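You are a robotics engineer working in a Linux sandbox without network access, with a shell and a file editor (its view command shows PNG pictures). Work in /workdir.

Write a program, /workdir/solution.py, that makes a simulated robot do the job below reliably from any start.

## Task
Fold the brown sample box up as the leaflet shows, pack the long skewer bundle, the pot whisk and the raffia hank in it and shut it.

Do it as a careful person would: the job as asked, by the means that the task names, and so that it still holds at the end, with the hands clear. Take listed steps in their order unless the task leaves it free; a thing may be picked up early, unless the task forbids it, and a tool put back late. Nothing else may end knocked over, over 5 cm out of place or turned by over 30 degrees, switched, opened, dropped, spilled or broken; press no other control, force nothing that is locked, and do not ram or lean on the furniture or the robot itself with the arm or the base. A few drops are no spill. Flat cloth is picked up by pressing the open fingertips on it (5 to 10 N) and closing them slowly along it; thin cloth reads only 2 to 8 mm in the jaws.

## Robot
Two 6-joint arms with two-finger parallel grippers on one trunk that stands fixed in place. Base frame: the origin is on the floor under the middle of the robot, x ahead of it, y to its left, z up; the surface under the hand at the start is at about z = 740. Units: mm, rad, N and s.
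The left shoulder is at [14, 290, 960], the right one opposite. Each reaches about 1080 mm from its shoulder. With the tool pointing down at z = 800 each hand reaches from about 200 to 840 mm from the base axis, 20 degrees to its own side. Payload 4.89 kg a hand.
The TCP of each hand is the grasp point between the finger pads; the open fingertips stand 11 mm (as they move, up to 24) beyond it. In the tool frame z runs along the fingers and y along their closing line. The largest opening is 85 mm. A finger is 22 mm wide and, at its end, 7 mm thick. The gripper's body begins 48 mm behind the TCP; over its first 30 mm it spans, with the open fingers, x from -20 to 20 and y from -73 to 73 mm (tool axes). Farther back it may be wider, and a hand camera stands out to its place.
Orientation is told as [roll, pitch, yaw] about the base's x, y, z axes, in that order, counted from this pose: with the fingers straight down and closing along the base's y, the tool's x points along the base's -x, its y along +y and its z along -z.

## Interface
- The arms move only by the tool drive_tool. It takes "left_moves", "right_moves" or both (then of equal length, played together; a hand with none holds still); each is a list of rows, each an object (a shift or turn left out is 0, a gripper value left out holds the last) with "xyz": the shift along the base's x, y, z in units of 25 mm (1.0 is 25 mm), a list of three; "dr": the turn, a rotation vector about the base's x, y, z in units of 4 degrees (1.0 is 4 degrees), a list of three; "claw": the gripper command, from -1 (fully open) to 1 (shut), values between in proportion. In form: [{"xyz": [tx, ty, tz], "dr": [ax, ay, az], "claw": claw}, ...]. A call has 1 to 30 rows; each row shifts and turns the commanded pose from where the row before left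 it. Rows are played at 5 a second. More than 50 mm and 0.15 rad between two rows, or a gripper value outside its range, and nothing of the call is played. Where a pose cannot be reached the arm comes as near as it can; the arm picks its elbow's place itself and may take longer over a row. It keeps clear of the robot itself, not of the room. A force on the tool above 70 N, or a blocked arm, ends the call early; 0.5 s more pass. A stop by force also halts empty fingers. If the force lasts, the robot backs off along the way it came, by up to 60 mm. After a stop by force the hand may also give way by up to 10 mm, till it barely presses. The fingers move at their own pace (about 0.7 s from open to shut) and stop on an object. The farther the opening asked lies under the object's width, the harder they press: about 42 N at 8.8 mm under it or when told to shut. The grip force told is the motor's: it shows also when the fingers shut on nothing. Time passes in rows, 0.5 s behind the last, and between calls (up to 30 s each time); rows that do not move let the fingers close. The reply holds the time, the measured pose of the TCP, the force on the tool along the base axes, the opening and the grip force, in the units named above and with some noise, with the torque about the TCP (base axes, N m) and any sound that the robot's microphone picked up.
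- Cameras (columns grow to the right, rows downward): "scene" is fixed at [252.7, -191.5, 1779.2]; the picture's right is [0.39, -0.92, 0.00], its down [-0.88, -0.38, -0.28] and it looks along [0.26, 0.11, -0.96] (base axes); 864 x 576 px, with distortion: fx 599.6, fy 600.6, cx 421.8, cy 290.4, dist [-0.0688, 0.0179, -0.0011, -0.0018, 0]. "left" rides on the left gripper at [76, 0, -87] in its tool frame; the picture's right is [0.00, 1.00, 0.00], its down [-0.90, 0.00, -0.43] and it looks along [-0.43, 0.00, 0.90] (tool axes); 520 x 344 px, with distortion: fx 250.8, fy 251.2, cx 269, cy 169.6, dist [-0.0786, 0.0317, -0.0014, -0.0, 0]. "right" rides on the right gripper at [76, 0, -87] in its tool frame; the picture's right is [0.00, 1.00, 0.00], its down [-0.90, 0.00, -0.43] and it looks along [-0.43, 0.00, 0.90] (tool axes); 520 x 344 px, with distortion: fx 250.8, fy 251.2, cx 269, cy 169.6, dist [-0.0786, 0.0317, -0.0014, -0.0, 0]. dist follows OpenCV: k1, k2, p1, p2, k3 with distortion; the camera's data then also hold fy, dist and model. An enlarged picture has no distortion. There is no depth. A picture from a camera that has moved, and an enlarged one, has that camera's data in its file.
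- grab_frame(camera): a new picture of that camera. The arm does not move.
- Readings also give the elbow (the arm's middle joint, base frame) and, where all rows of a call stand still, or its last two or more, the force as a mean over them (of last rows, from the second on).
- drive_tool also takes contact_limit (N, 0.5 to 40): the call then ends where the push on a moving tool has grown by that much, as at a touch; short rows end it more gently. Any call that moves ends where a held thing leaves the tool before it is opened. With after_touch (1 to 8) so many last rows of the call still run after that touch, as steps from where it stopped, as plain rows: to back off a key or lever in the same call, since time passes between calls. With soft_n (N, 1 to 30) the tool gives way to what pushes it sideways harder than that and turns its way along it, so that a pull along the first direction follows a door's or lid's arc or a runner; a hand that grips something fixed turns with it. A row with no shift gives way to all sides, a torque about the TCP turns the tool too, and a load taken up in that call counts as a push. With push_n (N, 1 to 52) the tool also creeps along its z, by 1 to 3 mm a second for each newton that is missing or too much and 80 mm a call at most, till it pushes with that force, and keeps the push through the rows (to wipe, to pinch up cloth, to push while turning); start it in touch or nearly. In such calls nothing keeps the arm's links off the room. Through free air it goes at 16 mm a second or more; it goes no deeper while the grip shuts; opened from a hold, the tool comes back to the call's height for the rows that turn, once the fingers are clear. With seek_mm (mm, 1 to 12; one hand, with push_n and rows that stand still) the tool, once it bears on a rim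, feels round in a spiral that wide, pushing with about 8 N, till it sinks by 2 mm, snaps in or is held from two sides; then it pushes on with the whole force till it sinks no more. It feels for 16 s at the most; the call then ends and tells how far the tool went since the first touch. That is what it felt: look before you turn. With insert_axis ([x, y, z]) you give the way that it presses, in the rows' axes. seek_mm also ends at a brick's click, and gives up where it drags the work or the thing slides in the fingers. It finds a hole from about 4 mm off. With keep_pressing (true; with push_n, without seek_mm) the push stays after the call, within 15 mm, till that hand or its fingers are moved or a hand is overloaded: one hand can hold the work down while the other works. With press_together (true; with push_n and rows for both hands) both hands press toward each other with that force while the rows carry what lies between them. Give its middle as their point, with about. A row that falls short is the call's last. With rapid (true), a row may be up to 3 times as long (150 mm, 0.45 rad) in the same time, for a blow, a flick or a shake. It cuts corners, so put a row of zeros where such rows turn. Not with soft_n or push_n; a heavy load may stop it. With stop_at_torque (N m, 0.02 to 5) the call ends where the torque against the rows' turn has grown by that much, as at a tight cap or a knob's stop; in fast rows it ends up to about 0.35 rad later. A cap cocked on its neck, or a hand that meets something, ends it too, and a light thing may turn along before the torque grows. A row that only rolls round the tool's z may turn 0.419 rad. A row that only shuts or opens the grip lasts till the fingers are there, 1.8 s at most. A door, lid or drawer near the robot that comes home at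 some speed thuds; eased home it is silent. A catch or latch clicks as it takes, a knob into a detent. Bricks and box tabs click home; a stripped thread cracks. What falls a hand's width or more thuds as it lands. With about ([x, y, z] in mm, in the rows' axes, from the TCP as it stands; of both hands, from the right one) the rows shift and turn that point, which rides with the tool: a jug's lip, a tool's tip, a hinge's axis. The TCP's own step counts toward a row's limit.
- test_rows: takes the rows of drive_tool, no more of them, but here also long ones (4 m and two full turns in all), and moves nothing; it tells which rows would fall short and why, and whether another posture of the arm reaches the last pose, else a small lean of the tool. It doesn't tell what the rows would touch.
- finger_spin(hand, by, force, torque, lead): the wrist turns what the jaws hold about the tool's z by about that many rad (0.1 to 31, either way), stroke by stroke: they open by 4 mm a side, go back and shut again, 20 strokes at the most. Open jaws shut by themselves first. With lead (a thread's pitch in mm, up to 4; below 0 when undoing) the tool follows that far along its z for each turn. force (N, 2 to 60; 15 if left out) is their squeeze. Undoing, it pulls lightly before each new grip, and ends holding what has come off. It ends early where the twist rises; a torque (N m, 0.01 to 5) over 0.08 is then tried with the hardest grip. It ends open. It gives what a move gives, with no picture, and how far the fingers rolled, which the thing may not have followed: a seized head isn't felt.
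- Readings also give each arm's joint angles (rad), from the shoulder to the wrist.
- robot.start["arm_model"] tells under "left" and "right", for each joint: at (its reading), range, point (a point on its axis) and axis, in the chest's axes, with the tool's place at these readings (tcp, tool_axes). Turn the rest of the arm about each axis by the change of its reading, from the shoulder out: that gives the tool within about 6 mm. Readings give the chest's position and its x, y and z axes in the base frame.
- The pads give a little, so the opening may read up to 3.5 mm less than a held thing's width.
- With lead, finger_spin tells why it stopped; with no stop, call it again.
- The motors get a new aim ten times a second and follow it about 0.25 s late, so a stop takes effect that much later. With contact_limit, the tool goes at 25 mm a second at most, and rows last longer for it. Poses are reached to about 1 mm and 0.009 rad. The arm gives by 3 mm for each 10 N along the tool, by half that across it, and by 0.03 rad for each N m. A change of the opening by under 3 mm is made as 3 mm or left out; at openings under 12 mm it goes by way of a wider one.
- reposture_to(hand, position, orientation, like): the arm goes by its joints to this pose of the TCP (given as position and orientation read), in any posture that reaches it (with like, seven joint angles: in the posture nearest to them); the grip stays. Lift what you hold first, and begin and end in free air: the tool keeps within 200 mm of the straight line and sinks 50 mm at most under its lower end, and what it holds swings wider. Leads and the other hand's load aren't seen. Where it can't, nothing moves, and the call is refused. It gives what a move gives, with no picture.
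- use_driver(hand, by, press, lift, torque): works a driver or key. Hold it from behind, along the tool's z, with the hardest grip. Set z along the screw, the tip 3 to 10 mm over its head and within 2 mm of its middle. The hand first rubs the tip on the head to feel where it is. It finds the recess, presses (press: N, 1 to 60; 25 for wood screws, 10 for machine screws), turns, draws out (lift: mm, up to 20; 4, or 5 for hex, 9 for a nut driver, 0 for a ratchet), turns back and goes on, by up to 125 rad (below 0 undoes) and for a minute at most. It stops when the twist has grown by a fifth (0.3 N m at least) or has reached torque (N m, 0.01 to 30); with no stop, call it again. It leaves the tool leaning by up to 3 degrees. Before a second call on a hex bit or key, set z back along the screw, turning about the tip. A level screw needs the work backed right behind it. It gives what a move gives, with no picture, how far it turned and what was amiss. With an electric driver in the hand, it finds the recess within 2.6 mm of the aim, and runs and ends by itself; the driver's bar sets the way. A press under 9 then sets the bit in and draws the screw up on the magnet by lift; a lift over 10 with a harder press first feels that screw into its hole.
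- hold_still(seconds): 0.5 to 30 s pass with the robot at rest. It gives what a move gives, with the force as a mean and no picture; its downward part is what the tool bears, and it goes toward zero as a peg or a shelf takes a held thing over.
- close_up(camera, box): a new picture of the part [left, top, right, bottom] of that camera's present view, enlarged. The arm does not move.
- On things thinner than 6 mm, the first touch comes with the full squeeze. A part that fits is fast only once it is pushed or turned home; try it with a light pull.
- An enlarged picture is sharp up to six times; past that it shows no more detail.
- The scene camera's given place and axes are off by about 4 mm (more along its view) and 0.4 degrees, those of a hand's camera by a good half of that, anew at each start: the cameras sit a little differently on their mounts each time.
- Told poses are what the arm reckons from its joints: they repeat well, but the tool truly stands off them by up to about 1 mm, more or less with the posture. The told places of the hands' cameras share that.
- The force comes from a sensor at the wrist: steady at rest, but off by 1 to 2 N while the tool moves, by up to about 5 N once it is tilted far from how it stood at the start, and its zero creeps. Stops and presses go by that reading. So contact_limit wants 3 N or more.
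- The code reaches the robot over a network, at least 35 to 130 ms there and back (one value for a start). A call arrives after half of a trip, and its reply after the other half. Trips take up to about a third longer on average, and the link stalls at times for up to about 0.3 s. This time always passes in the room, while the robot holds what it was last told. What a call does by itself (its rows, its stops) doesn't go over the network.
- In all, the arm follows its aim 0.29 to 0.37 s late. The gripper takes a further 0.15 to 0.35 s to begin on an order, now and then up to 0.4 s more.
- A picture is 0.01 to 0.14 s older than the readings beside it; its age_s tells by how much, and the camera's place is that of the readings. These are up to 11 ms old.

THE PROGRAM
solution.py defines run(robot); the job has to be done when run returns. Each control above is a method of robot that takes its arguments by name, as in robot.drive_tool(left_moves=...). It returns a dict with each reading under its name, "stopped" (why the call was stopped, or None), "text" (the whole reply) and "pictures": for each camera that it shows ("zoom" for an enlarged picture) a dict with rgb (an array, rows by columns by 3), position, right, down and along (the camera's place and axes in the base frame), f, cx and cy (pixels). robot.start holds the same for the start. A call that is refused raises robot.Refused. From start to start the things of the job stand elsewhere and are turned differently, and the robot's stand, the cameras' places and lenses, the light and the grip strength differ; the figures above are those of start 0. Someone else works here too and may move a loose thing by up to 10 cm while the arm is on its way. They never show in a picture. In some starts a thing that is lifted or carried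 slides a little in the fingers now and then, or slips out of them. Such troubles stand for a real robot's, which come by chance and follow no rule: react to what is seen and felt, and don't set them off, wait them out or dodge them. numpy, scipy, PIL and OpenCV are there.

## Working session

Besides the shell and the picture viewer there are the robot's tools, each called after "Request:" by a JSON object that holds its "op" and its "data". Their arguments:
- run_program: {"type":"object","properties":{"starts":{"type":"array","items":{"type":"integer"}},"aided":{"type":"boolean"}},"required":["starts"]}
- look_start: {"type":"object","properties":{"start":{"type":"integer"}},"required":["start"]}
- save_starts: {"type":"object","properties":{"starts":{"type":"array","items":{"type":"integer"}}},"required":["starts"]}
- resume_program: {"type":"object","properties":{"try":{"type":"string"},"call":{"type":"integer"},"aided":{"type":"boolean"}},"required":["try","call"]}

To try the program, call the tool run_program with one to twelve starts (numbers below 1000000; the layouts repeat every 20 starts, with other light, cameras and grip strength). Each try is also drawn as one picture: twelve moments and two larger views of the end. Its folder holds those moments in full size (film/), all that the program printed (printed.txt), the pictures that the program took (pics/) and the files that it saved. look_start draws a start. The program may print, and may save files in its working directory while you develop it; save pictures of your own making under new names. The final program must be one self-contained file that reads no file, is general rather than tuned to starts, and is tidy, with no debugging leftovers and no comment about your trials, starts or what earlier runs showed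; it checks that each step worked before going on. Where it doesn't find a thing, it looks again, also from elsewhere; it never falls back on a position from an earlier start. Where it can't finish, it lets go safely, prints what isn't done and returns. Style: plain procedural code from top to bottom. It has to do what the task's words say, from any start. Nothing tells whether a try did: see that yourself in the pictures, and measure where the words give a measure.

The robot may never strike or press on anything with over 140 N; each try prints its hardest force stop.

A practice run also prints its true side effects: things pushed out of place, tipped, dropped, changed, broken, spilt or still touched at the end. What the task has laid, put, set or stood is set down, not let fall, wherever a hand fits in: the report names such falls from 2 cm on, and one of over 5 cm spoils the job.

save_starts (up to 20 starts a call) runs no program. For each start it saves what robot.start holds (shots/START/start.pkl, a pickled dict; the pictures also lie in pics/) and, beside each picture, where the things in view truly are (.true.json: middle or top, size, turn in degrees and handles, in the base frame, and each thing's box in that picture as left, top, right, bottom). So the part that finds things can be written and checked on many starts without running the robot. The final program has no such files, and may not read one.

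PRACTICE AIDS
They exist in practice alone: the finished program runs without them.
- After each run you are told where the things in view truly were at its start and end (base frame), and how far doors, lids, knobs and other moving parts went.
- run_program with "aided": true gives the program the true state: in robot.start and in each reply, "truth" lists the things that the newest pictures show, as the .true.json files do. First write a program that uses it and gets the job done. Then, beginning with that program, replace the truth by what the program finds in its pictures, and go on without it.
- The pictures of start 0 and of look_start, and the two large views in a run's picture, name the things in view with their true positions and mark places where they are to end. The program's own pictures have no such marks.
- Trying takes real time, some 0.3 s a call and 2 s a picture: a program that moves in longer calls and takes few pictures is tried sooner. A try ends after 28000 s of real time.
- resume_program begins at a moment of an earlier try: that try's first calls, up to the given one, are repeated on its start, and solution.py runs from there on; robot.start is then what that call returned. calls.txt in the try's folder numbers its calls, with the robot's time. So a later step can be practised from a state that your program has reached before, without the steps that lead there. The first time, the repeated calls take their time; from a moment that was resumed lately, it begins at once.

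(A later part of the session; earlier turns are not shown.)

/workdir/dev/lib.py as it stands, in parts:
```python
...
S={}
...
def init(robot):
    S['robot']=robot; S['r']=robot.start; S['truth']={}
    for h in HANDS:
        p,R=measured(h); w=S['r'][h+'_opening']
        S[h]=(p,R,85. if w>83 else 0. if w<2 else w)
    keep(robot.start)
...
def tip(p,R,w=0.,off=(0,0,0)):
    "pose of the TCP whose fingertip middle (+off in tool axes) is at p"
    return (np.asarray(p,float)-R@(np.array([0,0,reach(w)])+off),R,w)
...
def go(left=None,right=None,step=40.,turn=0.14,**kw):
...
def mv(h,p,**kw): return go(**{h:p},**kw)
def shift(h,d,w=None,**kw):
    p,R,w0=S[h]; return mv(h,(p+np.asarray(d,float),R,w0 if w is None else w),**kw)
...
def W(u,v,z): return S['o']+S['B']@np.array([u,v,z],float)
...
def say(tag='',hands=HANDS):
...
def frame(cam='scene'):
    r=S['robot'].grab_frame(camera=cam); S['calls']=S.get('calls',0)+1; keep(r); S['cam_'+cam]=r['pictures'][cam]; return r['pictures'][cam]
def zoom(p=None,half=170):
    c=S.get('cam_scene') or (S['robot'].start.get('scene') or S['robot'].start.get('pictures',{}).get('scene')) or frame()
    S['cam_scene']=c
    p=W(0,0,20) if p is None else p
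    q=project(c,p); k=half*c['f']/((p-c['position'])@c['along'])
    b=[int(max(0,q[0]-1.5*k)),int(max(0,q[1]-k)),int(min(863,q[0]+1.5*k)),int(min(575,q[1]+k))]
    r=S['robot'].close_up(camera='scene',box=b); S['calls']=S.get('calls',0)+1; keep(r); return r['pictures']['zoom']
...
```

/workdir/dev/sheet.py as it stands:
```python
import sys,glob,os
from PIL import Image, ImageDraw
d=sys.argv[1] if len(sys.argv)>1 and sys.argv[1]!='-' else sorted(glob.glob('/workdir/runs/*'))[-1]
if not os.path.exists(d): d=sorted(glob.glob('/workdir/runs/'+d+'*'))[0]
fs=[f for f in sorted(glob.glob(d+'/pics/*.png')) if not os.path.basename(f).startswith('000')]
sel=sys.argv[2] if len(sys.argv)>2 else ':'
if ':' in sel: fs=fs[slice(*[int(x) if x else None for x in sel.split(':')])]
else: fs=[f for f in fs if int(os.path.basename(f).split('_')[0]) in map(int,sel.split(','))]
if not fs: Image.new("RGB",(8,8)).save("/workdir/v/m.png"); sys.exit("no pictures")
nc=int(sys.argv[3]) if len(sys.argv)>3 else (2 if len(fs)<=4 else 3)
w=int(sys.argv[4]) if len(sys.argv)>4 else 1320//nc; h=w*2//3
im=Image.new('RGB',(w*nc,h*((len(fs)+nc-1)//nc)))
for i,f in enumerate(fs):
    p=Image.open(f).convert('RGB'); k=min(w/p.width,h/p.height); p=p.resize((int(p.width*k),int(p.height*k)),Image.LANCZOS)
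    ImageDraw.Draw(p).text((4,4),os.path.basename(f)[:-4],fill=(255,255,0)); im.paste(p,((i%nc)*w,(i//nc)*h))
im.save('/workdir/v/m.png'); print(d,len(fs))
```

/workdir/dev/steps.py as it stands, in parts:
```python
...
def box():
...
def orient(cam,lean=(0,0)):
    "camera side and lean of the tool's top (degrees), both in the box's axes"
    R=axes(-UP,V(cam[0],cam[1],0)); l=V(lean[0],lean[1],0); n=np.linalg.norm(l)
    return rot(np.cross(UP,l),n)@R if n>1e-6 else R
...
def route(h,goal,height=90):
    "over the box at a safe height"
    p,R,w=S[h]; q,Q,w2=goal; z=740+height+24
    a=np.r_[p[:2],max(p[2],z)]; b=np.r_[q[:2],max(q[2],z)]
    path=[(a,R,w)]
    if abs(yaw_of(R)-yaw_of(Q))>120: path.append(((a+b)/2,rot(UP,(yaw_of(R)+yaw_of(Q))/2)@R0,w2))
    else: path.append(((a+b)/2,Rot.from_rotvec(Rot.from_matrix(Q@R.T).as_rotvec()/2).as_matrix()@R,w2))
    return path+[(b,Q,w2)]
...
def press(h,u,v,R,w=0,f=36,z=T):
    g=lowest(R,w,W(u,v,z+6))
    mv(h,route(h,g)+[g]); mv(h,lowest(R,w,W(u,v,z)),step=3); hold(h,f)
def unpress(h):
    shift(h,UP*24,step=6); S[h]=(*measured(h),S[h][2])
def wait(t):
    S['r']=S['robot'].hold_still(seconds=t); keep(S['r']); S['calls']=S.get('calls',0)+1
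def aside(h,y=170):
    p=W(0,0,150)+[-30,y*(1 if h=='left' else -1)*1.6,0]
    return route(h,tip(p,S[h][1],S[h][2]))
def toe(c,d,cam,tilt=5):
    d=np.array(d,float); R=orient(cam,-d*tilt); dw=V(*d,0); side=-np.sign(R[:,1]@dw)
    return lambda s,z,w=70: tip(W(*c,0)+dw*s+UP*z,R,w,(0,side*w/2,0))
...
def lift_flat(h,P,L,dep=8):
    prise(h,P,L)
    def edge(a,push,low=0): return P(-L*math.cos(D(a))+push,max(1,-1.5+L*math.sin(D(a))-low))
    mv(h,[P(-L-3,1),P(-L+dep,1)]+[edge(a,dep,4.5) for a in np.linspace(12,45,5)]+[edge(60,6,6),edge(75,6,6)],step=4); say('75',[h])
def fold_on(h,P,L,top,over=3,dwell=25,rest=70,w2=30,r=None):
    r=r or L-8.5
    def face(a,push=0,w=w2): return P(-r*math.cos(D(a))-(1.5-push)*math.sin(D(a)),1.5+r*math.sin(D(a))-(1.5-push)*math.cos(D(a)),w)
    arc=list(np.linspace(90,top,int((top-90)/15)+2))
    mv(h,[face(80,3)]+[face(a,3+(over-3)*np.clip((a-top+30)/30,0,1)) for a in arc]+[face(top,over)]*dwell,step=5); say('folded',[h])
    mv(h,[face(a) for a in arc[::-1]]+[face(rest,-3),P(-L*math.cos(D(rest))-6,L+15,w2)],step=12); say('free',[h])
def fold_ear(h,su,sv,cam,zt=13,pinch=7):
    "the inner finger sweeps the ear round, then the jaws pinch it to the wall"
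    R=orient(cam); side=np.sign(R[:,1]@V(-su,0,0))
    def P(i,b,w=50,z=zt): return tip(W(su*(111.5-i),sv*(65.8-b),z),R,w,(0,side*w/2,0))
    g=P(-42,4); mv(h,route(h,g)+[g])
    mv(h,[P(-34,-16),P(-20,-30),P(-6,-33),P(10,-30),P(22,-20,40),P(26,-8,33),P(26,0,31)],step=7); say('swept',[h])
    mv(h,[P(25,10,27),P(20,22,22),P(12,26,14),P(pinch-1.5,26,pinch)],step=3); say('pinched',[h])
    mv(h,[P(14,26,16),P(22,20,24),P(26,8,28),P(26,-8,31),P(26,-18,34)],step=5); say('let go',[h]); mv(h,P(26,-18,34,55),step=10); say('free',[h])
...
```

Request:
{"op": "resume_program", "data": {"try": "029_start20", "call": 55, "aided": true}}

```text
start 20: the program ran to its end; ended at 203 s after 29 calls; force stops 0; side effects: none; picture: runs/035_start20/film.png
truly, at the start (base frame, mm): brown sample box middle [534.0, 144.0, 741.0], turned 2.0 degrees; long skewer bundle middle [497.0, -311.0, 755.0], turned 41.0 degrees; brown sample box inside top [534.0, 145.0, 743.0], turned 2.0 degrees; pot whisk middle [459.0, -264.0, 753.0], turned 41.0 degrees; raffia hank middle [419.0, -220.0, 753.0], turned 41.0 degrees; brown sample box right side middle [664.0, 148.0, 741.0], turned to 0.0 degrees (shut 90.0, open 0.0); brown sample box right back ear middle [661.0, 236.0, 741.0], turned to 0.0 degrees (shut 90.0, open 0.0); brown sample box back wall middle [531.0, 232.0, 741.0], turned to -0.0 degrees (shut 90.0, open 0.0); brown sample box right front ear middle [667.0, 59.0, 741.0], turned to 0.0 degrees (shut 90.0, open 0.0); leaflet middle [829.0, 49.0, 873.0], turned -92.0 degrees; brown sample box front wall middle [537.0, 55.0, 741.0], turned to -0.0 degrees (shut 90.0, open 0.0); brown sample box right lid wing middle [649.0, 321.0, 741.0], turned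 to 0.0 degrees (shut 90.0, open 0.0); brown sample box wall top middle [538.0, 33.0, 741.0], turned to -0.0 degrees (shut 90.0, open 0.0); brown sample box lid middle [528.0, 315.0, 741.0], turned to 0.0 degrees (shut 90.0, open 0.0); brown sample box inner wall middle [538.0, 11.0, 741.0], turned to 0.0 degrees (shut 90.0, open 0.0); brown sample box left side middle [403.0, 139.0, 741.0], turned to 0.0 degrees (shut 90.0, open 0.0)
truly, at the end (base frame, mm): brown sample box middle [539.0, 146.0, 741.0], turned 1.0 degrees; long skewer bundle middle [497.0, -311.0, 755.0], turned 41.0 degrees; brown sample box inside top [538.0, 148.0, 743.0], turned 1.0 degrees; pot whisk middle [459.0, -264.0, 753.0], turned 41.0 degrees; raffia hank middle [419.0, -220.0, 753.0], turned 41.0 degrees; brown sample box right front ear middle [629.0, 81.0, 762.0], turned to 87.6 degrees (shut 90.0, open 0.0); brown sample box inner wall middle [540.0, 74.0, 782.0], turned to 57.4 degrees (shut 90.0, open 0.0); brown sample box wall top middle [540.0, 55.0, 775.0], turned to 57.4 degrees (shut 90.0, open 0.0); brown sample box right side middle [651.0, 149.0, 761.0], turned to 87.0 degrees (shut 90.0, open 0.0); brown sample box front wall middle [540.0, 65.0, 757.0], turned to 52.5 degrees (shut 90.0, open 0.0); brown sample box right back ear middle [663.0, 231.0, 760.0], turned to -38.7 degrees (shut 90.0, open 0.0); brown sample box left front ear middle [451.0, 78.0, 761.0], turned to 89.3 degrees (shut 90.0, open 0.0); brown sample box back wall middle [537.0, 234.0, 742.0], turned to 0.2 degrees (shut 90.0, open 0.0); brown sample box left side middle [426.0, 144.0, 761.0], turned to 88.0 degrees (shut 90.0, open 0.0); leaflet middle [842.0, 48.0, 873.0], turned -93.0 degrees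; goods tray middle [458.0, -265.0, 746.0], turned 41.0 degrees
truly, parts that move: brown sample box right side turns from 90 (shut) to 0 (open) degrees: 0 at the start, 0 to 90.5 on the way, 87 at the end; brown sample box right back ear turns from 90 (shut) to 0 (open) degrees: 0 at the start, -38.8 to 0 on the way, -38.7 at the end; brown sample box back wall turns from 90 (shut) to 0 (open) degrees: -0 at the start, -0 to 1.6 on the way, 0.2 at the end; brown sample box right front ear turns from 90 (shut) to 0 (open) degrees: 0 at the start, 0 to 93 on the way, 87.6 at the end; brown sample box front wall turns from 90 (shut) to 0 (open) degrees: -0 at the start, -0 to 90.7 on the way, 52.5 at the end; brown sample box right lid wing turns from 90 (shut) to 0 (open) degrees: 0 at the start, 0 to 0.2 on the way, 0.2 at the end; brown sample box wall top turns from 90 (shut) to 0 (open) degrees: -0 at the start, -0 to 98.6 on the way, 57.4 at the end; brown sample box lid turns from 90 (shut) to 0 (open) degrees: 0 at the start, -0.1 to 0 on the way, -0 at the end
[8] B(-37, 16): R(-60.8,-54.0,19.1) F(-0.7,-1.4,9.2) w33 e(0,-1,3) |540,146,2 LS=90 RS=90 LFE=90 RFE=91 LBE=-40 RBE=-39 FW=91 WT=99 IW=28 BW=1
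  STOP: stopped in row 2 (right hand): the held thing left the tool; the commanded pose is now the measured one
[10] B(-45, 10): R(-60.8,-57.8,10.7) F(0.8,-3.0,1.9) w26 |540,146,2 LS=90 RS=90 LFE=90 RFE=90 LBE=-40 RBE=-39 FW=89 WT=98 IW=51 BW=1
[11] z10 w15: R(-60.8,-60.6,10.6) F(-0.4,3.3,3.0) w21 |540,145,2 LS=90 RS=90 LFE=89 RFE=89 LBE=-40 RBE=-39 FW=88 WT=96 IW=60 BW=1
[12] z11 w7: R(-60.7,-61.6,11.9) F(-0.2,5.7,1.8) w19 |540,145,2 LS=90 RS=90 LFE=89 RFE=89 LBE=-40 RBE=-39 FW=88 WT=88 IW=74 BW=1
[13] z11 w0: R(-60.7,-62.1,12.3) F(-0.5,7.4,1.6) w18 |540,145,2 tilt1 LS=90 RS=90 LFE=89 RFE=89 LBE=-40 RBE=-39 FW=88 WT=85 IW=78 BW=1
[14] z8 w0: R(-60.5,-62.8,11.3) F(-1.1,6.5,5.5) w18 e(0,2,3) |540,145,2 LS=90 RS=90 LFE=89 RFE=89 LBE=-40 RBE=-39 FW=88 WT=84 IW=80 BW=1
[15] loose: R(-60.4,-63.4,11.7) F(2.4,5.7,0.5) w16 |540,145,2 LS=90 RS=90 LFE=89 RFE=89 LBE=-40 RBE=-39 FW=88 WT=80 IW=86 BW=1
[16] unpressed: L(-1.5,52.8,16.8) F(-0.0,-0.2,-1.6) w0 R(-60.1,-65.0,11.6) F(-0.5,-0.9,3.2) w16 |540,144,2 LS=90 RS=88 LFE=89 RFE=90 LBE=-40 RBE=-39 FW=88 WT=78 IW=90
[17] over: L(70.3,-64.6,58.0) F(0.4,0.6,-1.3) w0 |540,145,2 LS=88 RS=88 LFE=89 RFE=89 LBE=-40 RBE=-39 FW=89 WT=74 IW=96
[18] z42: L(70.3,-64.8,44.2) F(0.3,0.1,-0.8) w0 |540,145,2 LS=88 RS=88 LFE=89 RFE=89 LBE=-40 RBE=-39 FW=89 WT=74 IW=97
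[19] z38: L(70.3,-64.9,41.9) F(0.1,0.5,1.9) w0 |540,145,2 LS=88 RS=88 LFE=89 RFE=89 LBE=-40 RBE=-39 FW=89 WT=74 IW=97
[20] z35: L(70.3,-64.9,41.5) F(-1.8,1.0,8.0) w0 e(0,0,5) |540,145,2 LS=88 RS=88 LFE=89 RFE=89 LBE=-40 RBE=-39 FW=89 WT=74 IW=97
[21] z32: L(70.5,-64.9,41.5) F(-3.8,1.5,15.8) w0 e(0,0,8) |540,145,2 LS=88 RS=88 LFE=89 RFE=89 LBE=-40 RBE=-39 FW=89 WT=73 IW=98
[22] z29: L(70.5,-64.9,41.4) F(-5.8,1.9,23.0) w0 e(0,0,11) |540,145,2 LS=88 RS=88 LFE=89 RFE=89 LBE=-40 RBE=-39 FW=89 WT=73 IW=98
[23] z26: L(70.5,-64.9,41.4) F(-7.4,2.7,27.6) w0 e(0,0,14) |540,145,2 LS=88 RS=88 LFE=89 RFE=89 LBE=-40 RBE=-39 FW=89 WT=73 IW=98
[25] open: R(-61.2,-63.3,11.8) F(-0.2,0.7,1.7) w30 |539,140,2 LS=88 RS=88 LFE=89 RFE=89 LBE=-40 RBE=-39 FW=86 WT=73 IW=76
[26] free: R(-61.2,-63.3,61.3) F(-0.1,-0.4,-0.1) w30 |536,138,1 tilt8 LS=88 RS=88 LFE=89 RFE=89 LBE=-40 RBE=-39 FW=83 WT=66 IW=66 BW=2
[27] end: L(69.6,-65.0,57.8) F(-0.0,-0.2,-1.2) w0 R(-39.6,-270.9,150.4) F(-0.4,0.3,-0.2) w30 |539,146,1 LS=88 RS=87 LFE=89 RFE=88 RBE=-39 FW=52 WT=57 IW=57
```

```bash
cd /workdir; head -12 $(ls -d runs/* | tail -1)/printed.txt | sed 's/LS=.*RBE=-39//'
```

```text
[1] before: R(-60.7,-120.4,50.0) F(-1.4,-0.3,2.1) w42 |539,146,2  FW=52 WT=55 IW=1 BW=1
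[2] B(-68, 67): R(-61.0,-85.2,52.5) F(-0.8,-0.7,2.0) w46 |539,146,2  FW=64 WT=57 IW=1 BW=1
[3] B(-38.5, 62.5): R(-60.5,-55.9,48.4) F(-1.0,-1.9,2.5) w45 |540,146,2  FW=85 WT=59 IW=2 BW=1
[4] B(-33.5, 53): R(-61.0,-52.7,43.2) F(-0.3,-2.4,1.5) w43 |540,146,2  FW=87 WT=70 IW=3 BW=1
[5] B(-30.5, 38.2): R(-61.2,-51.0,35.2) F(-0.2,-0.6,3.1) w42 |540,146,2  FW=90 WT=85 IW=5 BW=1
[6] B(-32, 26): R(-60.8,-51.9,28.3) F(-0.1,-1.9,5.6) w37 e(0,-1,4) |540,146,2  FW=91 WT=97 IW=10 BW=1
  STOP: stopped in row 2 (right hand): the held thing left the tool; the commanded pose is now the measured one
[8] B(-37, 16): R(-60.8,-54.0,19.1) F(-0.7,-1.4,9.2) w33 e(0,-1,3) |540,146,2  FW=91 WT=99 IW=28 BW=1
  STOP: stopped in row 2 (right hand): the held thing left the tool; the commanded pose is now the measured one
[10] B(-45, 10): R(-60.8,-57.8,10.7) F(0.8,-3.0,1.9) w26 |540,146,2  FW=89 WT=98 IW=51 BW=1
[11] z10 w15: R(-60.8,-60.6,10.6) F(-0.4,3.3,3.0) w21 |540,145,2  FW=88 WT=96 IW=60 BW=1
[12] z11 w7: R(-60.7,-61.6,11.9) F(-0.2,5.7,1.8) w19 |540,145,2  FW=88 WT=88 IW=74 BW=1
```

```bash
cd /workdir
cat > solution.py <<'EOF'
exec(open('/workdir/dev/lib.py').read()); exec(open('/workdir/dev/steps.py').read())
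def run(robot):
    init(robot); box(); h='right'; u=-61
    def B(v,z,lean,w,wc): 
        p,R,_=tip(W(u,v,z),orient((-1,0),(0,lean)),w,(0,w/2,0)); return (p,R,wc)
    for a in ((-44,6,0,28,28),(-46,5,8,27,27),(-52,5,12,22,0),(-57,5,12,18,0),(-61,6,12,16,0),(-62,7,6,12,0),(-62,7,0,10,0),(-61,6,0,10,0)):
        mv(h,[B(*a)]*4,step=3); say(f'{a}',[h]); print(S['r']['right_finger_force'],S['r']['right_torque'])
    wait(5); say('waited',[h])
    shift(h,(0,0,0),30,step=3); say('open',[h]); shift(h,(0,0,50),step=10); say('free',[h])
EOF
```

```text
(no output)
```

Request:
{"op": "resume_program", "data": {"try": "035_start20", "call": 65, "aided": true}}

```text
start 20: the program ran to its end; ended at 198 s after 11 calls; force stops 0; side effects: sample box is still touched; picture: runs/036_start20/film.png
truly, at the start (base frame, mm): brown sample box middle [534.0, 144.0, 741.0], turned 2.0 degrees; long skewer bundle middle [497.0, -311.0, 755.0], turned 41.0 degrees; brown sample box inside top [534.0, 145.0, 743.0], turned 2.0 degrees; pot whisk middle [459.0, -264.0, 753.0], turned 41.0 degrees; raffia hank middle [419.0, -220.0, 753.0], turned 41.0 degrees; brown sample box right side middle [664.0, 148.0, 741.0], turned to 0.0 degrees (shut 90.0, open 0.0); brown sample box right back ear middle [661.0, 236.0, 741.0], turned to 0.0 degrees (shut 90.0, open 0.0); brown sample box back wall middle [531.0, 232.0, 741.0], turned to -0.0 degrees (shut 90.0, open 0.0); brown sample box right front ear middle [667.0, 59.0, 741.0], turned to 0.0 degrees (shut 90.0, open 0.0); leaflet middle [829.0, 49.0, 873.0], turned -92.0 degrees; brown sample box front wall middle [537.0, 55.0, 741.0], turned to -0.0 degrees (shut 90.0, open 0.0); brown sample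 box right lid wing middle [649.0, 321.0, 741.0], turned to 0.0 degrees (shut 90.0, open 0.0); brown sample box wall top middle [538.0, 33.0, 741.0], turned to -0.0 degrees (shut 90.0, open 0.0); brown sample box lid middle [528.0, 315.0, 741.0], turned to 0.0 degrees (shut 90.0, open 0.0); brown sample box inner wall middle [538.0, 11.0, 741.0], turned to 0.0 degrees (shut 90.0, open 0.0); brown sample box left side middle [403.0, 139.0, 741.0], turned to 0.0 degrees (shut 90.0, open 0.0)
truly, at the end (base frame, mm): brown sample box middle [540.0, 146.0, 741.0], turned 1.0 degrees; brown sample box inside top [540.0, 148.0, 743.0], turned 1.0 degrees; pot whisk middle [459.0, -264.0, 753.0], turned 41.0 degrees; raffia hank middle [419.0, -220.0, 753.0], turned 41.0 degrees; brown sample box back wall middle [538.0, 234.0, 742.0], turned to 1.2 degrees (shut 90.0, open 0.0); brown sample box left front ear middle [453.0, 78.0, 761.0], turned to 89.5 degrees (shut 90.0, open 0.0); brown sample box wall top middle [541.0, 80.0, 780.0], turned to 75.4 degrees (shut 90.0, open 0.0); brown sample box inner wall middle [541.0, 84.0, 763.0], turned to 103.2 degrees (shut 90.0, open 0.0); brown sample box front wall middle [541.0, 77.0, 761.0], turned to 89.4 degrees (shut 90.0, open 0.0); brown sample box left side middle [428.0, 143.0, 761.0], turned to 89.5 degrees (shut 90.0, open 0.0); brown sample box lid middle [536.0, 317.0, 743.0], turned to -0.1 degrees (shut 90.0, open 0.0); brown sample box right back ear middle [663.0, 232.0, 760.0], turned to -38.8 degrees (shut 90.0, open 0.0); brown sample box left back ear middle [412.0, 225.0, 760.0], turned to -40.2 degrees (shut 90.0, open 0.0); brown sample box right side middle [651.0, 149.0, 761.0], turned to 89.4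 degrees (shut 90.0, open 0.0); brown sample box right front ear middle [629.0, 82.0, 761.0], turned to 89.5 degrees (shut 90.0, open 0.0); brown sample box right lid wing middle [656.0, 323.0, 743.0], turned to 0.0 degrees (shut 90.0, open 0.0)
truly, parts that move: brown sample box right side turns from 90 (shut) to 0 (open) degrees: 0 at the start, 0 to 90.5 on the way, 89.4 at the end; brown sample box right back ear turns from 90 (shut) to 0 (open) degrees: 0 at the start, -38.8 to 0 on the way, -38.8 at the end; brown sample box back wall turns from 90 (shut) to 0 (open) degrees: -0 at the start, -0 to 1.6 on the way, 1.2 at the end; brown sample box right front ear turns from 90 (shut) to 0 (open) degrees: 0 at the start, 0 to 93 on the way, 89.5 at the end; brown sample box front wall turns from 90 (shut) to 0 (open) degrees: -0 at the start, -0 to 90.7 on the way, 89.4 at the end; brown sample box right lid wing turns from 90 (shut) to 0 (open) degrees: 0 at the start, 0 to 0 on the way, 0 at the end; brown sample box wall top turns from 90 (shut) to 0 (open) degrees: -0 at the start, -0 to 98.6 on the way, 75.4 at the end; brown sample box lid turns from 90 (shut) to 0 (open) degrees: 0 at the start, -0.1 to 0 on the way, -0.1 at the end
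[1] (-44, 6, 0, 28, 28): R(-61.1,-57.2,6.5) F(0.8,0.7,3.5) w28 |540,146,2 LS=90 RS=90 LFE=90 RFE=90 LBE=-40 RBE=-39 FW=89 WT=98 IW=53 BW=1
3.6 [0.07, -0.05, -0.01]
[2] (-46, 5, 8, 27, 27): R(-61.3,-59.7,6.3) F(1.1,-3.0,2.7) w29 |540,146,2 LS=90 RS=90 LFE=90 RFE=90 LBE=-40 RBE=-39 FW=90 WT=96 IW=59 BW=1
8.9 [0.34, 0.11, 0.01]
[3] (-52, 5, 12, 22, 0): R(-62.0,-66.7,9.3) F(-5.1,-18.8,10.5) w15 e(-1,-4,2) |539,146,1 tilt1 LS=90 RS=90 LFE=90 RFE=90 LBE=-40 RBE=-39 FW=91 WT=70 IW=110 BW=1
42.3 [0.9, -0.04, -0.27]
[4] (-57, 5, 12, 18, 0): R(-61.9,-66.7,9.2) F(-3.0,-9.7,8.7) w14 |539,147,1 tilt1 LS=90 RS=90 LFE=90 RFE=90 LBE=-40 RBE=-39 FW=91 WT=70 IW=110 BW=1
41.6 [0.99, -0.08, -0.31]
[5] (-61, 6, 12, 16, 0): R(-61.9,-66.6,10.1) F(-0.4,-0.9,7.1) w14 |539,147,1 tilt1 LS=90 RS=90 LFE=90 RFE=90 LBE=-40 RBE=-39 FW=91 WT=70 IW=110 BW=1
41.6 [1.11, 0.84, -0.17]
[6] (-62, 7, 6, 12, 0): R(-62.0,-65.1,9.7) F(-0.6,3.0,5.0) w10 |539,146,1 tilt1 LS=90 RS=90 LFE=90 RFE=90 LBE=-40 RBE=-39 FW=91 WT=70 IW=111 BW=2
40.3 [0.99, 0.38, -0.08]
[7] (-62, 7, 0, 10, 0): R(-61.6,-65.2,6.2) F(0.5,3.2,0.0) w9 |539,146,1 LS=90 RS=89 LFE=90 RFE=90 LBE=-40 RBE=-39 FW=90 WT=69 IW=111 BW=1
37.2 [0.06, 0.19, -0.14]
[8] (-61, 6, 0, 10, 0): R(-61.5,-65.3,6.1) F(-3.3,0.3,1.9) w9 |540,146,1 LS=90 RS=89 LFE=90 RFE=90 LBE=-40 RBE=-39 FW=90 WT=69 IW=111 BW=1
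37.6 [0.0, -0.48, -0.09]
[9] waited: R(-61.3,-65.5,6.0) F(-2.2,-0.5,2.8) w9 |540,146,1 LS=90 RS=89 LFE=90 RFE=90 LBE=-40 RBE=-39 FW=90 WT=70 IW=110 BW=1
[10] open: R(-61.7,-65.6,6.9) F(-0.0,-0.3,0.7) w30 |540,146,1 LS=90 RS=89 LFE=90 RFE=90 LBE=-40 RBE=-39 FW=90 WT=74 IW=104 BW=1
[11] free: R(-61.8,-65.6,56.2) F(-0.1,0.3,-0.4) w30 |540,146,1 LS=90 RS=89 LFE=90 RFE=90 LBE=-40 RBE=-39 FW=89 WT=75 IW=103 BW=1
```

```bash
cd /workdir
cat > solution.py <<'EOF'
exec(open('/workdir/dev/lib.py').read()); exec(open('/workdir/dev/steps.py').read())
def run(robot):
    init(robot); box(); h='right'
    R=orient((-1,0))
    mv(h,[tip(W(-61,-65,60),R,0),tip(W(-20,-64,52),R,0)]); say('over',[h])
    for z in (42,38,35,32,29,26,23):
        mv(h,tip(W(-20,-64,z),R,0),step=3); say(f'z{z}',[h])
    mv(h,tip(W(-20,-64,60),R,0),step=10); say('free',[h])
    unpress('left'); go(left=aside('left'),right=aside('right')); say('end'); zoom()
EOF
```

```text
(no output)
```

Request:
{"op": "resume_program", "data": {"try": "036_start20", "call": 76, "aided": true}}

```text
start 20: the program ran to its end; ended at 213 s after 13 calls; force stops 0; side effects: none; picture: runs/037_start20/film.png
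truly, at the start (base frame, mm): brown sample box middle [534.0, 144.0, 741.0], turned 2.0 degrees; long skewer bundle middle [497.0, -311.0, 755.0], turned 41.0 degrees; brown sample box inside top [534.0, 145.0, 743.0], turned 2.0 degrees; pot whisk middle [459.0, -264.0, 753.0], turned 41.0 degrees; raffia hank middle [419.0, -220.0, 753.0], turned 41.0 degrees; brown sample box right side middle [664.0, 148.0, 741.0], turned to 0.0 degrees (shut 90.0, open 0.0); brown sample box right back ear middle [661.0, 236.0, 741.0], turned to 0.0 degrees (shut 90.0, open 0.0); brown sample box back wall middle [531.0, 232.0, 741.0], turned to -0.0 degrees (shut 90.0, open 0.0); brown sample box right front ear middle [667.0, 59.0, 741.0], turned to 0.0 degrees (shut 90.0, open 0.0); leaflet middle [829.0, 49.0, 873.0], turned -92.0 degrees; brown sample box front wall middle [537.0, 55.0, 741.0], turned to -0.0 degrees (shut 90.0, open 0.0); brown sample box right lid wing middle [649.0, 321.0, 741.0], turned to 0.0 degrees (shut 90.0, open 0.0); brown sample box wall top middle [538.0, 33.0, 741.0], turned to -0.0 degrees (shut 90.0, open 0.0); brown sample box lid middle [528.0, 315.0, 741.0], turned to 0.0 degrees (shut 90.0, open 0.0); brown sample box inner wall middle [538.0, 11.0, 741.0], turned to 0.0 degrees (shut 90.0, open 0.0); brown sample box left side middle [403.0, 139.0, 741.0], turned to 0.0 degrees (shut 90.0, open 0.0)
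truly, at the end (base frame, mm): brown sample box middle [538.0, 145.0, 741.0], turned 1.0 degrees; long skewer bundle middle [497.0, -311.0, 755.0], turned 41.0 degrees; brown sample box inside top [538.0, 147.0, 743.0], turned 1.0 degrees; pot whisk middle [459.0, -264.0, 753.0], turned 41.0 degrees; raffia hank middle [419.0, -220.0, 753.0], turned 41.0 degrees; brown sample box lid flap middle [532.0, 395.0, 742.0], turned to 0.0 degrees (shut 90.0, open 0.0); brown sample box lid middle [534.0, 316.0, 742.0], turned to -0.0 degrees (shut 90.0, open 0.0); brown sample box left lid wing middle [412.0, 316.0, 742.0], turned to 0.0 degrees (shut 90.0, open 0.0); goods tray middle [458.0, -265.0, 746.0], turned 41.0 degrees; brown sample box wall top middle [540.0, 79.0, 779.0], turned to 93.0 degrees (shut 90.0, open 0.0); brown sample box right lid wing middle [654.0, 322.0, 742.0], turned to 0.0 degrees (shut 90.0, open 0.0); brown sample box front wall middle [540.0, 76.0, 761.0], turned to 89.2 degrees (shut 90.0, open 0.0); brown sample box back wall middle [536.0, 233.0, 742.0], turned to 0.0 degrees (shut 90.0, open 0.0); brown sample box inner wall middle [539.0, 83.0, 761.0], turned to 86.0 degrees (shut 90.0, open 0.0); brown sample box left front ear middle [451.0, 77.0, 761.0], turned to 89.5 degrees (shut 90.0, open 0.0); brown sample box left back ear middle [410.0, 224.0, 760.0], turned to -40.2 degrees (shut 90.0, open 0.0)
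truly, parts that move: brown sample box right side turns from 90 (shut) to 0 (open) degrees: 0 at the start, 0 to 90.5 on the way, 89.5 at the end; brown sample box right back ear turns from 90 (shut) to 0 (open) degrees: 0 at the start, -38.8 to 0 on the way, -38.7 at the end; brown sample box back wall turns from 90 (shut) to 0 (open) degrees: -0 at the start, -0 to 1.6 on the way, 0 at the end; brown sample box right front ear turns from 90 (shut) to 0 (open) degrees: 0 at the start, 0 to 0 on the way, 0 at the end; brown sample box front wall turns from 90 (shut) to 0 (open) degrees: -0 at the start, -0 to 90.7 on the way, 89.2 at the end; brown sample box right lid wing turns from 90 (shut) to 0 (open) degrees: 0 at the start, 0 to 0 on the way, 0 at the end; brown sample box wall top turns from 90 (shut) to 0 (open) degrees: -0 at the start, -0 to 97.7 on the way, 93 at the end; brown sample box lid turns from 90 (shut) to 0 (open) degrees: 0 at the start, -0.1 to 0 on the way, -0 at the end
[1] over: R(-19.8,-64.4,51.5) F(-0.5,-0.4,0.8) w0 |540,146,1 LS=90 RS=89 LFE=90 LBE=-40 RBE=-39 FW=89 WT=76 IW=103 BW=1
[2] z42: R(-19.6,-63.7,42.1) F(0.2,0.1,0.9) w0 |540,146,1 LS=90 RS=89 LFE=90 LBE=-40 RBE=-39 FW=89 WT=76 IW=103 BW=1
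[3] z38: R(-19.4,-63.6,41.1) F(-2.4,-0.4,7.4) w0 e(0,0,3) |540,146,1 LS=90 RS=89 LFE=90 LBE=-40 RBE=-39 FW=89 WT=81 IW=98 BW=1 // heard: click, click
[4] z35: R(-19.5,-63.4,40.9) F(-1.8,-1.3,14.2) w0 e(0,1,6) |540,146,1 LS=90 RS=89 LFE=90 LBE=-40 RBE=-39 FW=90 WT=81 IW=98 BW=1
[5] z32: R(-19.6,-62.6,40.5) F(-4.1,-0.7,19.1) w0 e(0,1,8) |540,146,1 LS=90 RS=89 LFE=90 LBE=-40 RBE=-39 FW=91 WT=83 IW=96 BW=1
[6] z29: R(-19.4,-62.4,40.0) F(-6.0,-0.9,24.6) w0 e(0,2,11) |540,146,1 LS=90 RS=89 LFE=90 LBE=-40 RBE=-39 FW=91 WT=88 IW=91 BW=1
[7] z26: R(-19.3,-62.2,39.6) F(-7.7,-2.3,30.1) w0 e(0,2,14) |540,146,1 LS=90 RS=89 LFE=90 LBE=-40 RBE=-39 FW=91 WT=92 IW=87 BW=1
[8] z23: R(-19.3,-62.1,39.5) F(-8.9,-3.7,36.4) w0 e(0,2,16) |540,146,1 LS=90 RS=89 LFE=90 LBE=-40 RBE=-39 FW=91 WT=93 IW=86 BW=1
[9] free: R(-19.6,-63.9,59.6) F(0.2,-0.4,0.0) w0 |540,146,1 LS=90 RS=90 LFE=90 LBE=-40 RBE=-39 FW=89 WT=93 IW=86 BW=1
[11] end: L(-24.9,272.2,149.9) F(0.6,-0.6,-1.3) w0 R(-35.7,-271.4,149.1) F(-0.1,0.8,0.1) w0 |538,145,1 LFE=90 LBE=-40 RBE=-39 FW=89 WT=93 IW=86
```

```bash
cd /workdir; python3 dev/sheet.py - -1: 1 900
```

```text
/workdir/runs/037_start20 1
```

View /workdir/v/m.png

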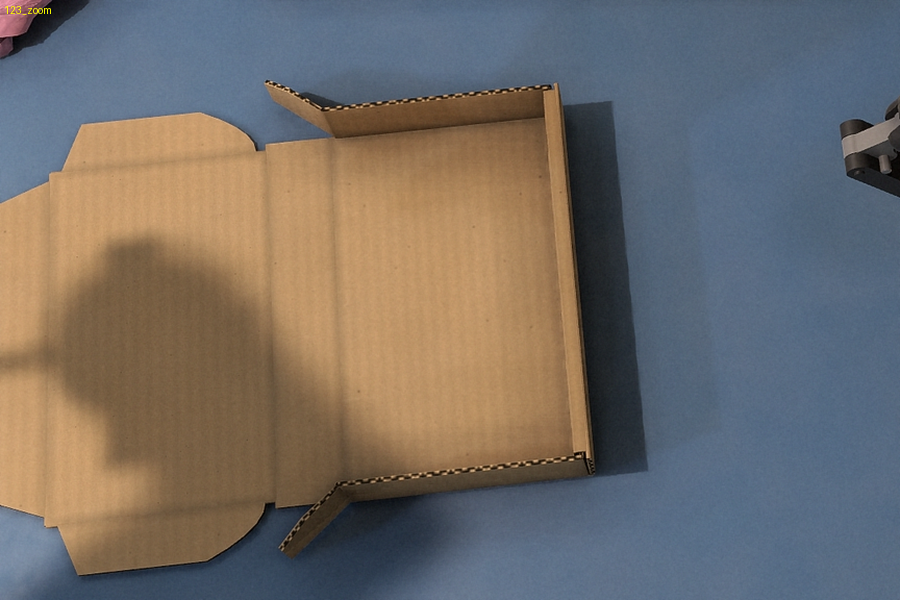

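```bash
cd /workdir
python3 - <<'EOF'
from PIL import Image
import glob
fs=sorted(glob.glob('/workdir/runs/028_start20/film/*'))
print(fs)
im=Image.open('/workdir/runs/028_start20/film.png'); print(im.size)
EOF
tail -3 runs/037_start20/calls.txt; cat runs/028_start20/solution.py
```

```text
['/workdir/runs/028_start20/film/00_0s.png', '/workdir/runs/028_start20/film/01_10s.png', '/workdir/runs/028_start20/film/02_34s.png', '/workdir/runs/028_start20/film/03_46s.png', '/workdir/runs/028_start20/film/04_57s.png', '/workdir/runs/028_start20/film/05_76s.png', '/workdir/runs/028_start20/film/06_88s.png', '/workdir/runs/028_start20/film/07_106s.png', '/workdir/runs/028_start20/film/08_123s.png', '/workdir/runs/028_start20/film/09_140s.png', '/workdir/runs/028_start20/film/10_168s.png', '/workdir/runs/028_start20/film/11_178s.png']
(1280, 1000)
87 213.2 s drive_tool
88 213.3 s grab_frame
89 213.4 s close_up
exec(open('/workdir/dev/lib.py').read()); exec(open('/workdir/dev/steps.py').read())
def run(robot):
    init(robot); frame(); box()
    for su in (1,-1):
        if su<0: box(); press('right',-su*45,-8,orient((0,-1),(0,-28)))
        P=toe((su*111.5,0),(-su,0),(0,1)); lift_flat('left',P,38.3); fold_on('left',P,38.3,162,12,dwell=10)
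        mv('left',aside('left',120)); unpress('right')
    mv('right',aside('right',120))
    box(); press('left',0,54,orient((0,1),(0,28)))
    for su in (-1,1):
        box(); fold_ear('right',su,-1,(0,-1))
    if abs(S['truth']['right front ear']['now']-94)>8: return
    box(); roll_front('right')
    mv('right',aside('right')); say('end'); zoom()
```

View /workdir/runs/037_start20/film.png

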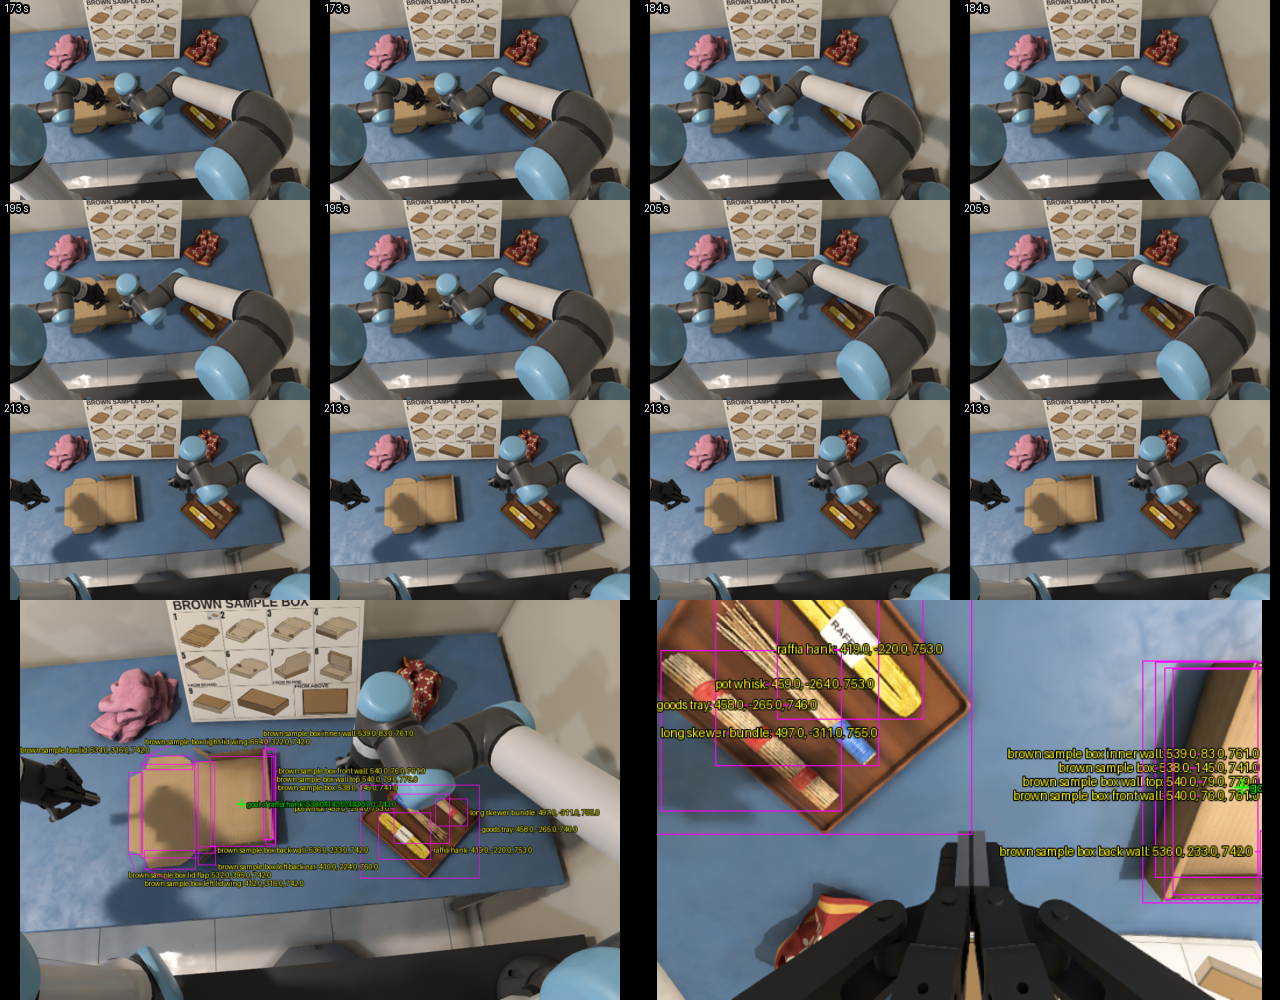

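```bash
cd /workdir; python3 - <<'EOF'
from PIL import Image
import glob, numpy as np, cv2
for run in ('026_start20','027_start20','028_start20','029_start20'):
    fs=sorted(glob.glob(f'/workdir/runs/{run}/film/*'))
    ref=cv2.imread('/workdir/runs/028_start20/film/00_0s.png',0)
    H,Wd=ref.shape
    x0,x1,y0,y1=int(Wd*.27),int(Wd*.55),0,int(H*.06)
    out=[]
    for f in fs:
        a=cv2.imread(f,0)
        (dx,dy),q=cv2.phaseCorrelate(np.float32(ref[y0:y1,x0:x1]),np.float32(a[y0:y1,x0:x1]))
        out.append(f"{f.split('_')[-1][:-4]}:{dx:.1f},{dy:.1f}")
    print(run,ref.shape,' '.join(out))
EOF
ls v | head -50
```

```text
026_start20 (400, 640) 0s:0.0,0.0 2s:0.0,0.2 2s:0.0,0.2 10s:0.1,0.0 18s:0.1,0.0 18s:0.1,0.0 24s:0.1,0.0 24s:0.1,0.0 35s:0.1,0.0 43s:0.1,0.0 43s:0.1,0.0 43s:0.0,0.2
027_start20 (400, 640) 0s:0.0,0.0 14s:0.1,0.0 35s:0.1,0.0 49s:0.1,0.0 62s:0.1,-0.0 83s:0.1,-0.0 95s:0.1,-0.0 116s:0.5,-6.4 131s:0.4,-6.5 147s:0.5,-6.5 176s:0.4,-6.4 176s:0.2,-6.7
028_start20 (400, 640) 0s:0.0,0.0 10s:0.0,0.2 34s:0.1,0.0 46s:0.1,0.0 57s:0.1,0.0 76s:0.1,0.0 88s:0.1,0.0 106s:0.6,-4.7 123s:0.6,-4.7 140s:0.6,-4.7 168s:0.6,-4.7 178s:0.9,-4.9
029_start20 (400, 640) 0s:0.0,0.0 14s:0.1,0.0 34s:0.1,0.0 46s:0.1,0.0 64s:0.1,-0.0 76s:0.1,0.0 93s:0.1,0.0 106s:0.6,-4.7 130s:0.6,-4.8 146s:0.6,-4.8 172s:0.6,-4.8 178s:0.9,-4.9
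m.png
m0.png
m1.png
m2.png
m3.png
m4.png
```

```bash
cd /workdir
cat > solution.py <<'EOF'
exec(open('/workdir/dev/lib.py').read()); exec(open('/workdir/dev/steps.py').read())
def run(robot):
    init(robot); frame(); box()
    shift('right',(-60,-150,0))
    zoom(np.array([790,49,810.]),130)
EOF
```

```text
(no output)
```

Request:
{"op": "resume_program", "data": {"try": "037_start20", "call": 87, "aided": true}}

```text
start 20: the program ran to its end; ended at 215 s after 3 calls; force stops 0; side effects: none; picture: runs/038_start20/film.png
truly, at the start (base frame, mm): brown sample box middle [534.0, 144.0, 741.0], turned 2.0 degrees; long skewer bundle middle [497.0, -311.0, 755.0], turned 41.0 degrees; brown sample box inside top [534.0, 145.0, 743.0], turned 2.0 degrees; pot whisk middle [459.0, -264.0, 753.0], turned 41.0 degrees; raffia hank middle [419.0, -220.0, 753.0], turned 41.0 degrees; brown sample box right side middle [664.0, 148.0, 741.0], turned to 0.0 degrees (shut 90.0, open 0.0); brown sample box right back ear middle [661.0, 236.0, 741.0], turned to 0.0 degrees (shut 90.0, open 0.0); brown sample box back wall middle [531.0, 232.0, 741.0], turned to -0.0 degrees (shut 90.0, open 0.0); brown sample box right front ear middle [667.0, 59.0, 741.0], turned to 0.0 degrees (shut 90.0, open 0.0); leaflet middle [829.0, 49.0, 873.0], turned -92.0 degrees; brown sample box front wall middle [537.0, 55.0, 741.0], turned to -0.0 degrees (shut 90.0, open 0.0); brown sample box right lid wing middle [649.0, 321.0, 741.0], turned to 0.0 degrees (shut 90.0, open 0.0); brown sample box wall top middle [538.0, 33.0, 741.0], turned to -0.0 degrees (shut 90.0, open 0.0); brown sample box lid middle [528.0, 315.0, 741.0], turned to 0.0 degrees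 (shut 90.0, open 0.0); brown sample box inner wall middle [538.0, 11.0, 741.0], turned to 0.0 degrees (shut 90.0, open 0.0); brown sample box left side middle [403.0, 139.0, 741.0], turned to 0.0 degrees (shut 90.0, open 0.0)
truly, at the end (base frame, mm): brown sample box middle [538.0, 145.0, 741.0], turned 1.0 degrees; long skewer bundle middle [497.0, -311.0, 755.0], turned 41.0 degrees; brown sample box inside top [538.0, 147.0, 743.0], turned 1.0 degrees; pot whisk middle [459.0, -264.0, 753.0], turned 41.0 degrees; raffia hank middle [419.0, -220.0, 753.0], turned 41.0 degrees; goods tray middle [458.0, -265.0, 746.0], turned 41.0 degrees; brown sample box lid flap middle [532.0, 395.0, 742.0], turned to 0.0 degrees (shut 90.0, open 0.0); brown sample box lid middle [534.0, 316.0, 742.0], turned to -0.0 degrees (shut 90.0, open 0.0); brown sample box left lid wing middle [412.0, 316.0, 742.0], turned to 0.0 degrees (shut 90.0, open 0.0); brown sample box right lid wing middle [654.0, 322.0, 742.0], turned to 0.0 degrees (shut 90.0, open 0.0); brown sample box back wall middle [536.0, 233.0, 742.0], turned to 0.0 degrees (shut 90.0, open 0.0); brown sample box left back ear middle [410.0, 224.0, 760.0], turned to -40.2 degrees (shut 90.0, open 0.0); brown sample box right back ear middle [661.0, 231.0, 760.0], turned to -38.7 degrees (shut 90.0, open 0.0); brown sample box left side middle [426.0, 142.0, 761.0], turned to 89.5 degrees (shut 90.0, open 0.0); pink t-shirt middle [817.0, 401.0, 772.0], its own corners (two of the hem, then the upper outer ends) [[896.0, 406.0, 741.0], [824.0, 397.0, 741.0], [768.0, 499.0, 741.0], [872.0, 324.0, 741.0]], the middle of its top edge [733.0, 423.0, 745.0], 21% lying open; brown sample box right side middle [649.0, 148.0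, 761.0], turned to 89.5 degrees (shut 90.0, open 0.0)
truly, parts that move: brown sample box right side turns from 90 (shut) to 0 (open) degrees: 0 at the start, 0 to 89.5 on the way, 89.5 at the end; brown sample box right back ear turns from 90 (shut) to 0 (open) degrees: 0 at the start, -38.8 to 0 on the way, -38.7 at the end; brown sample box back wall turns from 90 (shut) to 0 (open) degrees: -0 at the start, -0 to 1.2 on the way, 0 at the end; brown sample box right front ear turns from 90 (shut) to 0 (open) degrees: 0 at the start, 0 to 90.1 on the way, 89.5 at the end; brown sample box front wall turns from 90 (shut) to 0 (open) degrees: -0 at the start, -0 to 90.7 on the way, 89.2 at the end; brown sample box right lid wing turns from 90 (shut) to 0 (open) degrees: 0 at the start, 0 to 0 on the way, 0 at the end; brown sample box wall top turns from 90 (shut) to 0 (open) degrees: -0 at the start, -0 to 93 on the way, 93 at the end; brown sample box lid turns from 90 (shut) to 0 (open) degrees: 0 at the start, -0.1 to 0 on the way, -0 at the end
```

```bash
cd /workdir; python3 dev/sheet.py - -1: 1 1100
```

```text
/workdir/runs/038_start20 1
```

View /workdir/v/m.png

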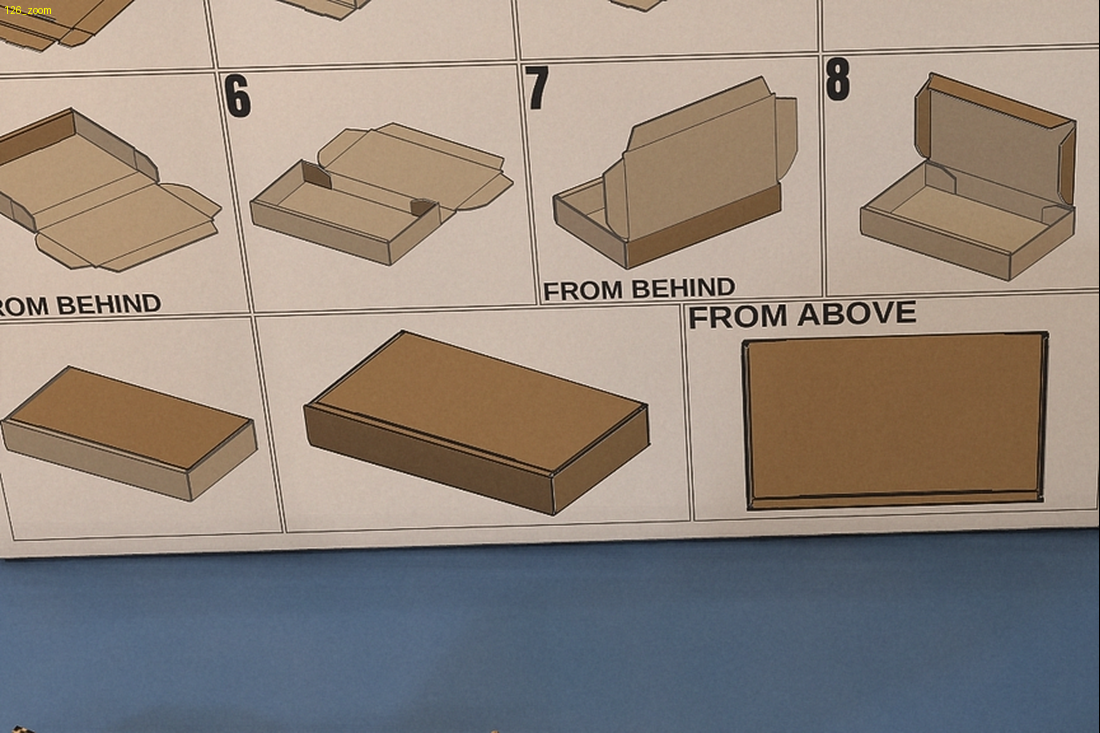

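```bash
cd /workdir; python3 - <<'EOF'
s=open('/workdir/dev/steps.py').read()
s=s.replace("""    g=P(-42,4); mv(h,route(h,g)+[g])
    mv(h,[P(-34,-16),P(-20,-30),P(-6,-33),P(10,-30),""","""    g=P(-42,4,16); mv(h,route(h,g)+[g])
    mv(h,[P(-34,-16,20),P(-20,-30,34),P(-6,-33,46),P(10,-30),""")
open('/workdir/dev/steps.py','w').write(s)
EOF
cat > solution.py <<'EOF'
exec(open('/workdir/dev/lib.py').read()); exec(open('/workdir/dev/steps.py').read())
def run(robot):
    init(robot); frame(); box()
    press('right',0,-18,orient((0,-1),(0,-28)),f=20)
    for su in (1,-1):
        box(); fold_ear('left',su,1,(0,1))
    mv('left',aside('left',220)); unpress('right')
    for su in (1,-1):
        box(); press('right',-su*45,160,orient((0,-1),(0,-28)),f=30); say('held',['right'])
        box(); P=toe((su*107,181),(-su,0),(0,1)); lift_flat('left',P,30); fold_on('left',P,30,150,1.5,dwell=20,r=24)
        mv('left',aside('left',260)); unpress('right')
    box(); press('right',0,135,orient((0,-1),(0,-28)),f=36)
    box(); P=toe((0,235),(0,-1),(-1,0)); lift_flat('left',P,30); fold_on('left',P,30,130,1.5,dwell=15,r=24,rest=55)
    mv('left',aside('left',260)); unpress('right'); mv('right',aside('right')); say('end'); zoom(W(0,100,20),200)
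EOF
```

```text
(no output)
```

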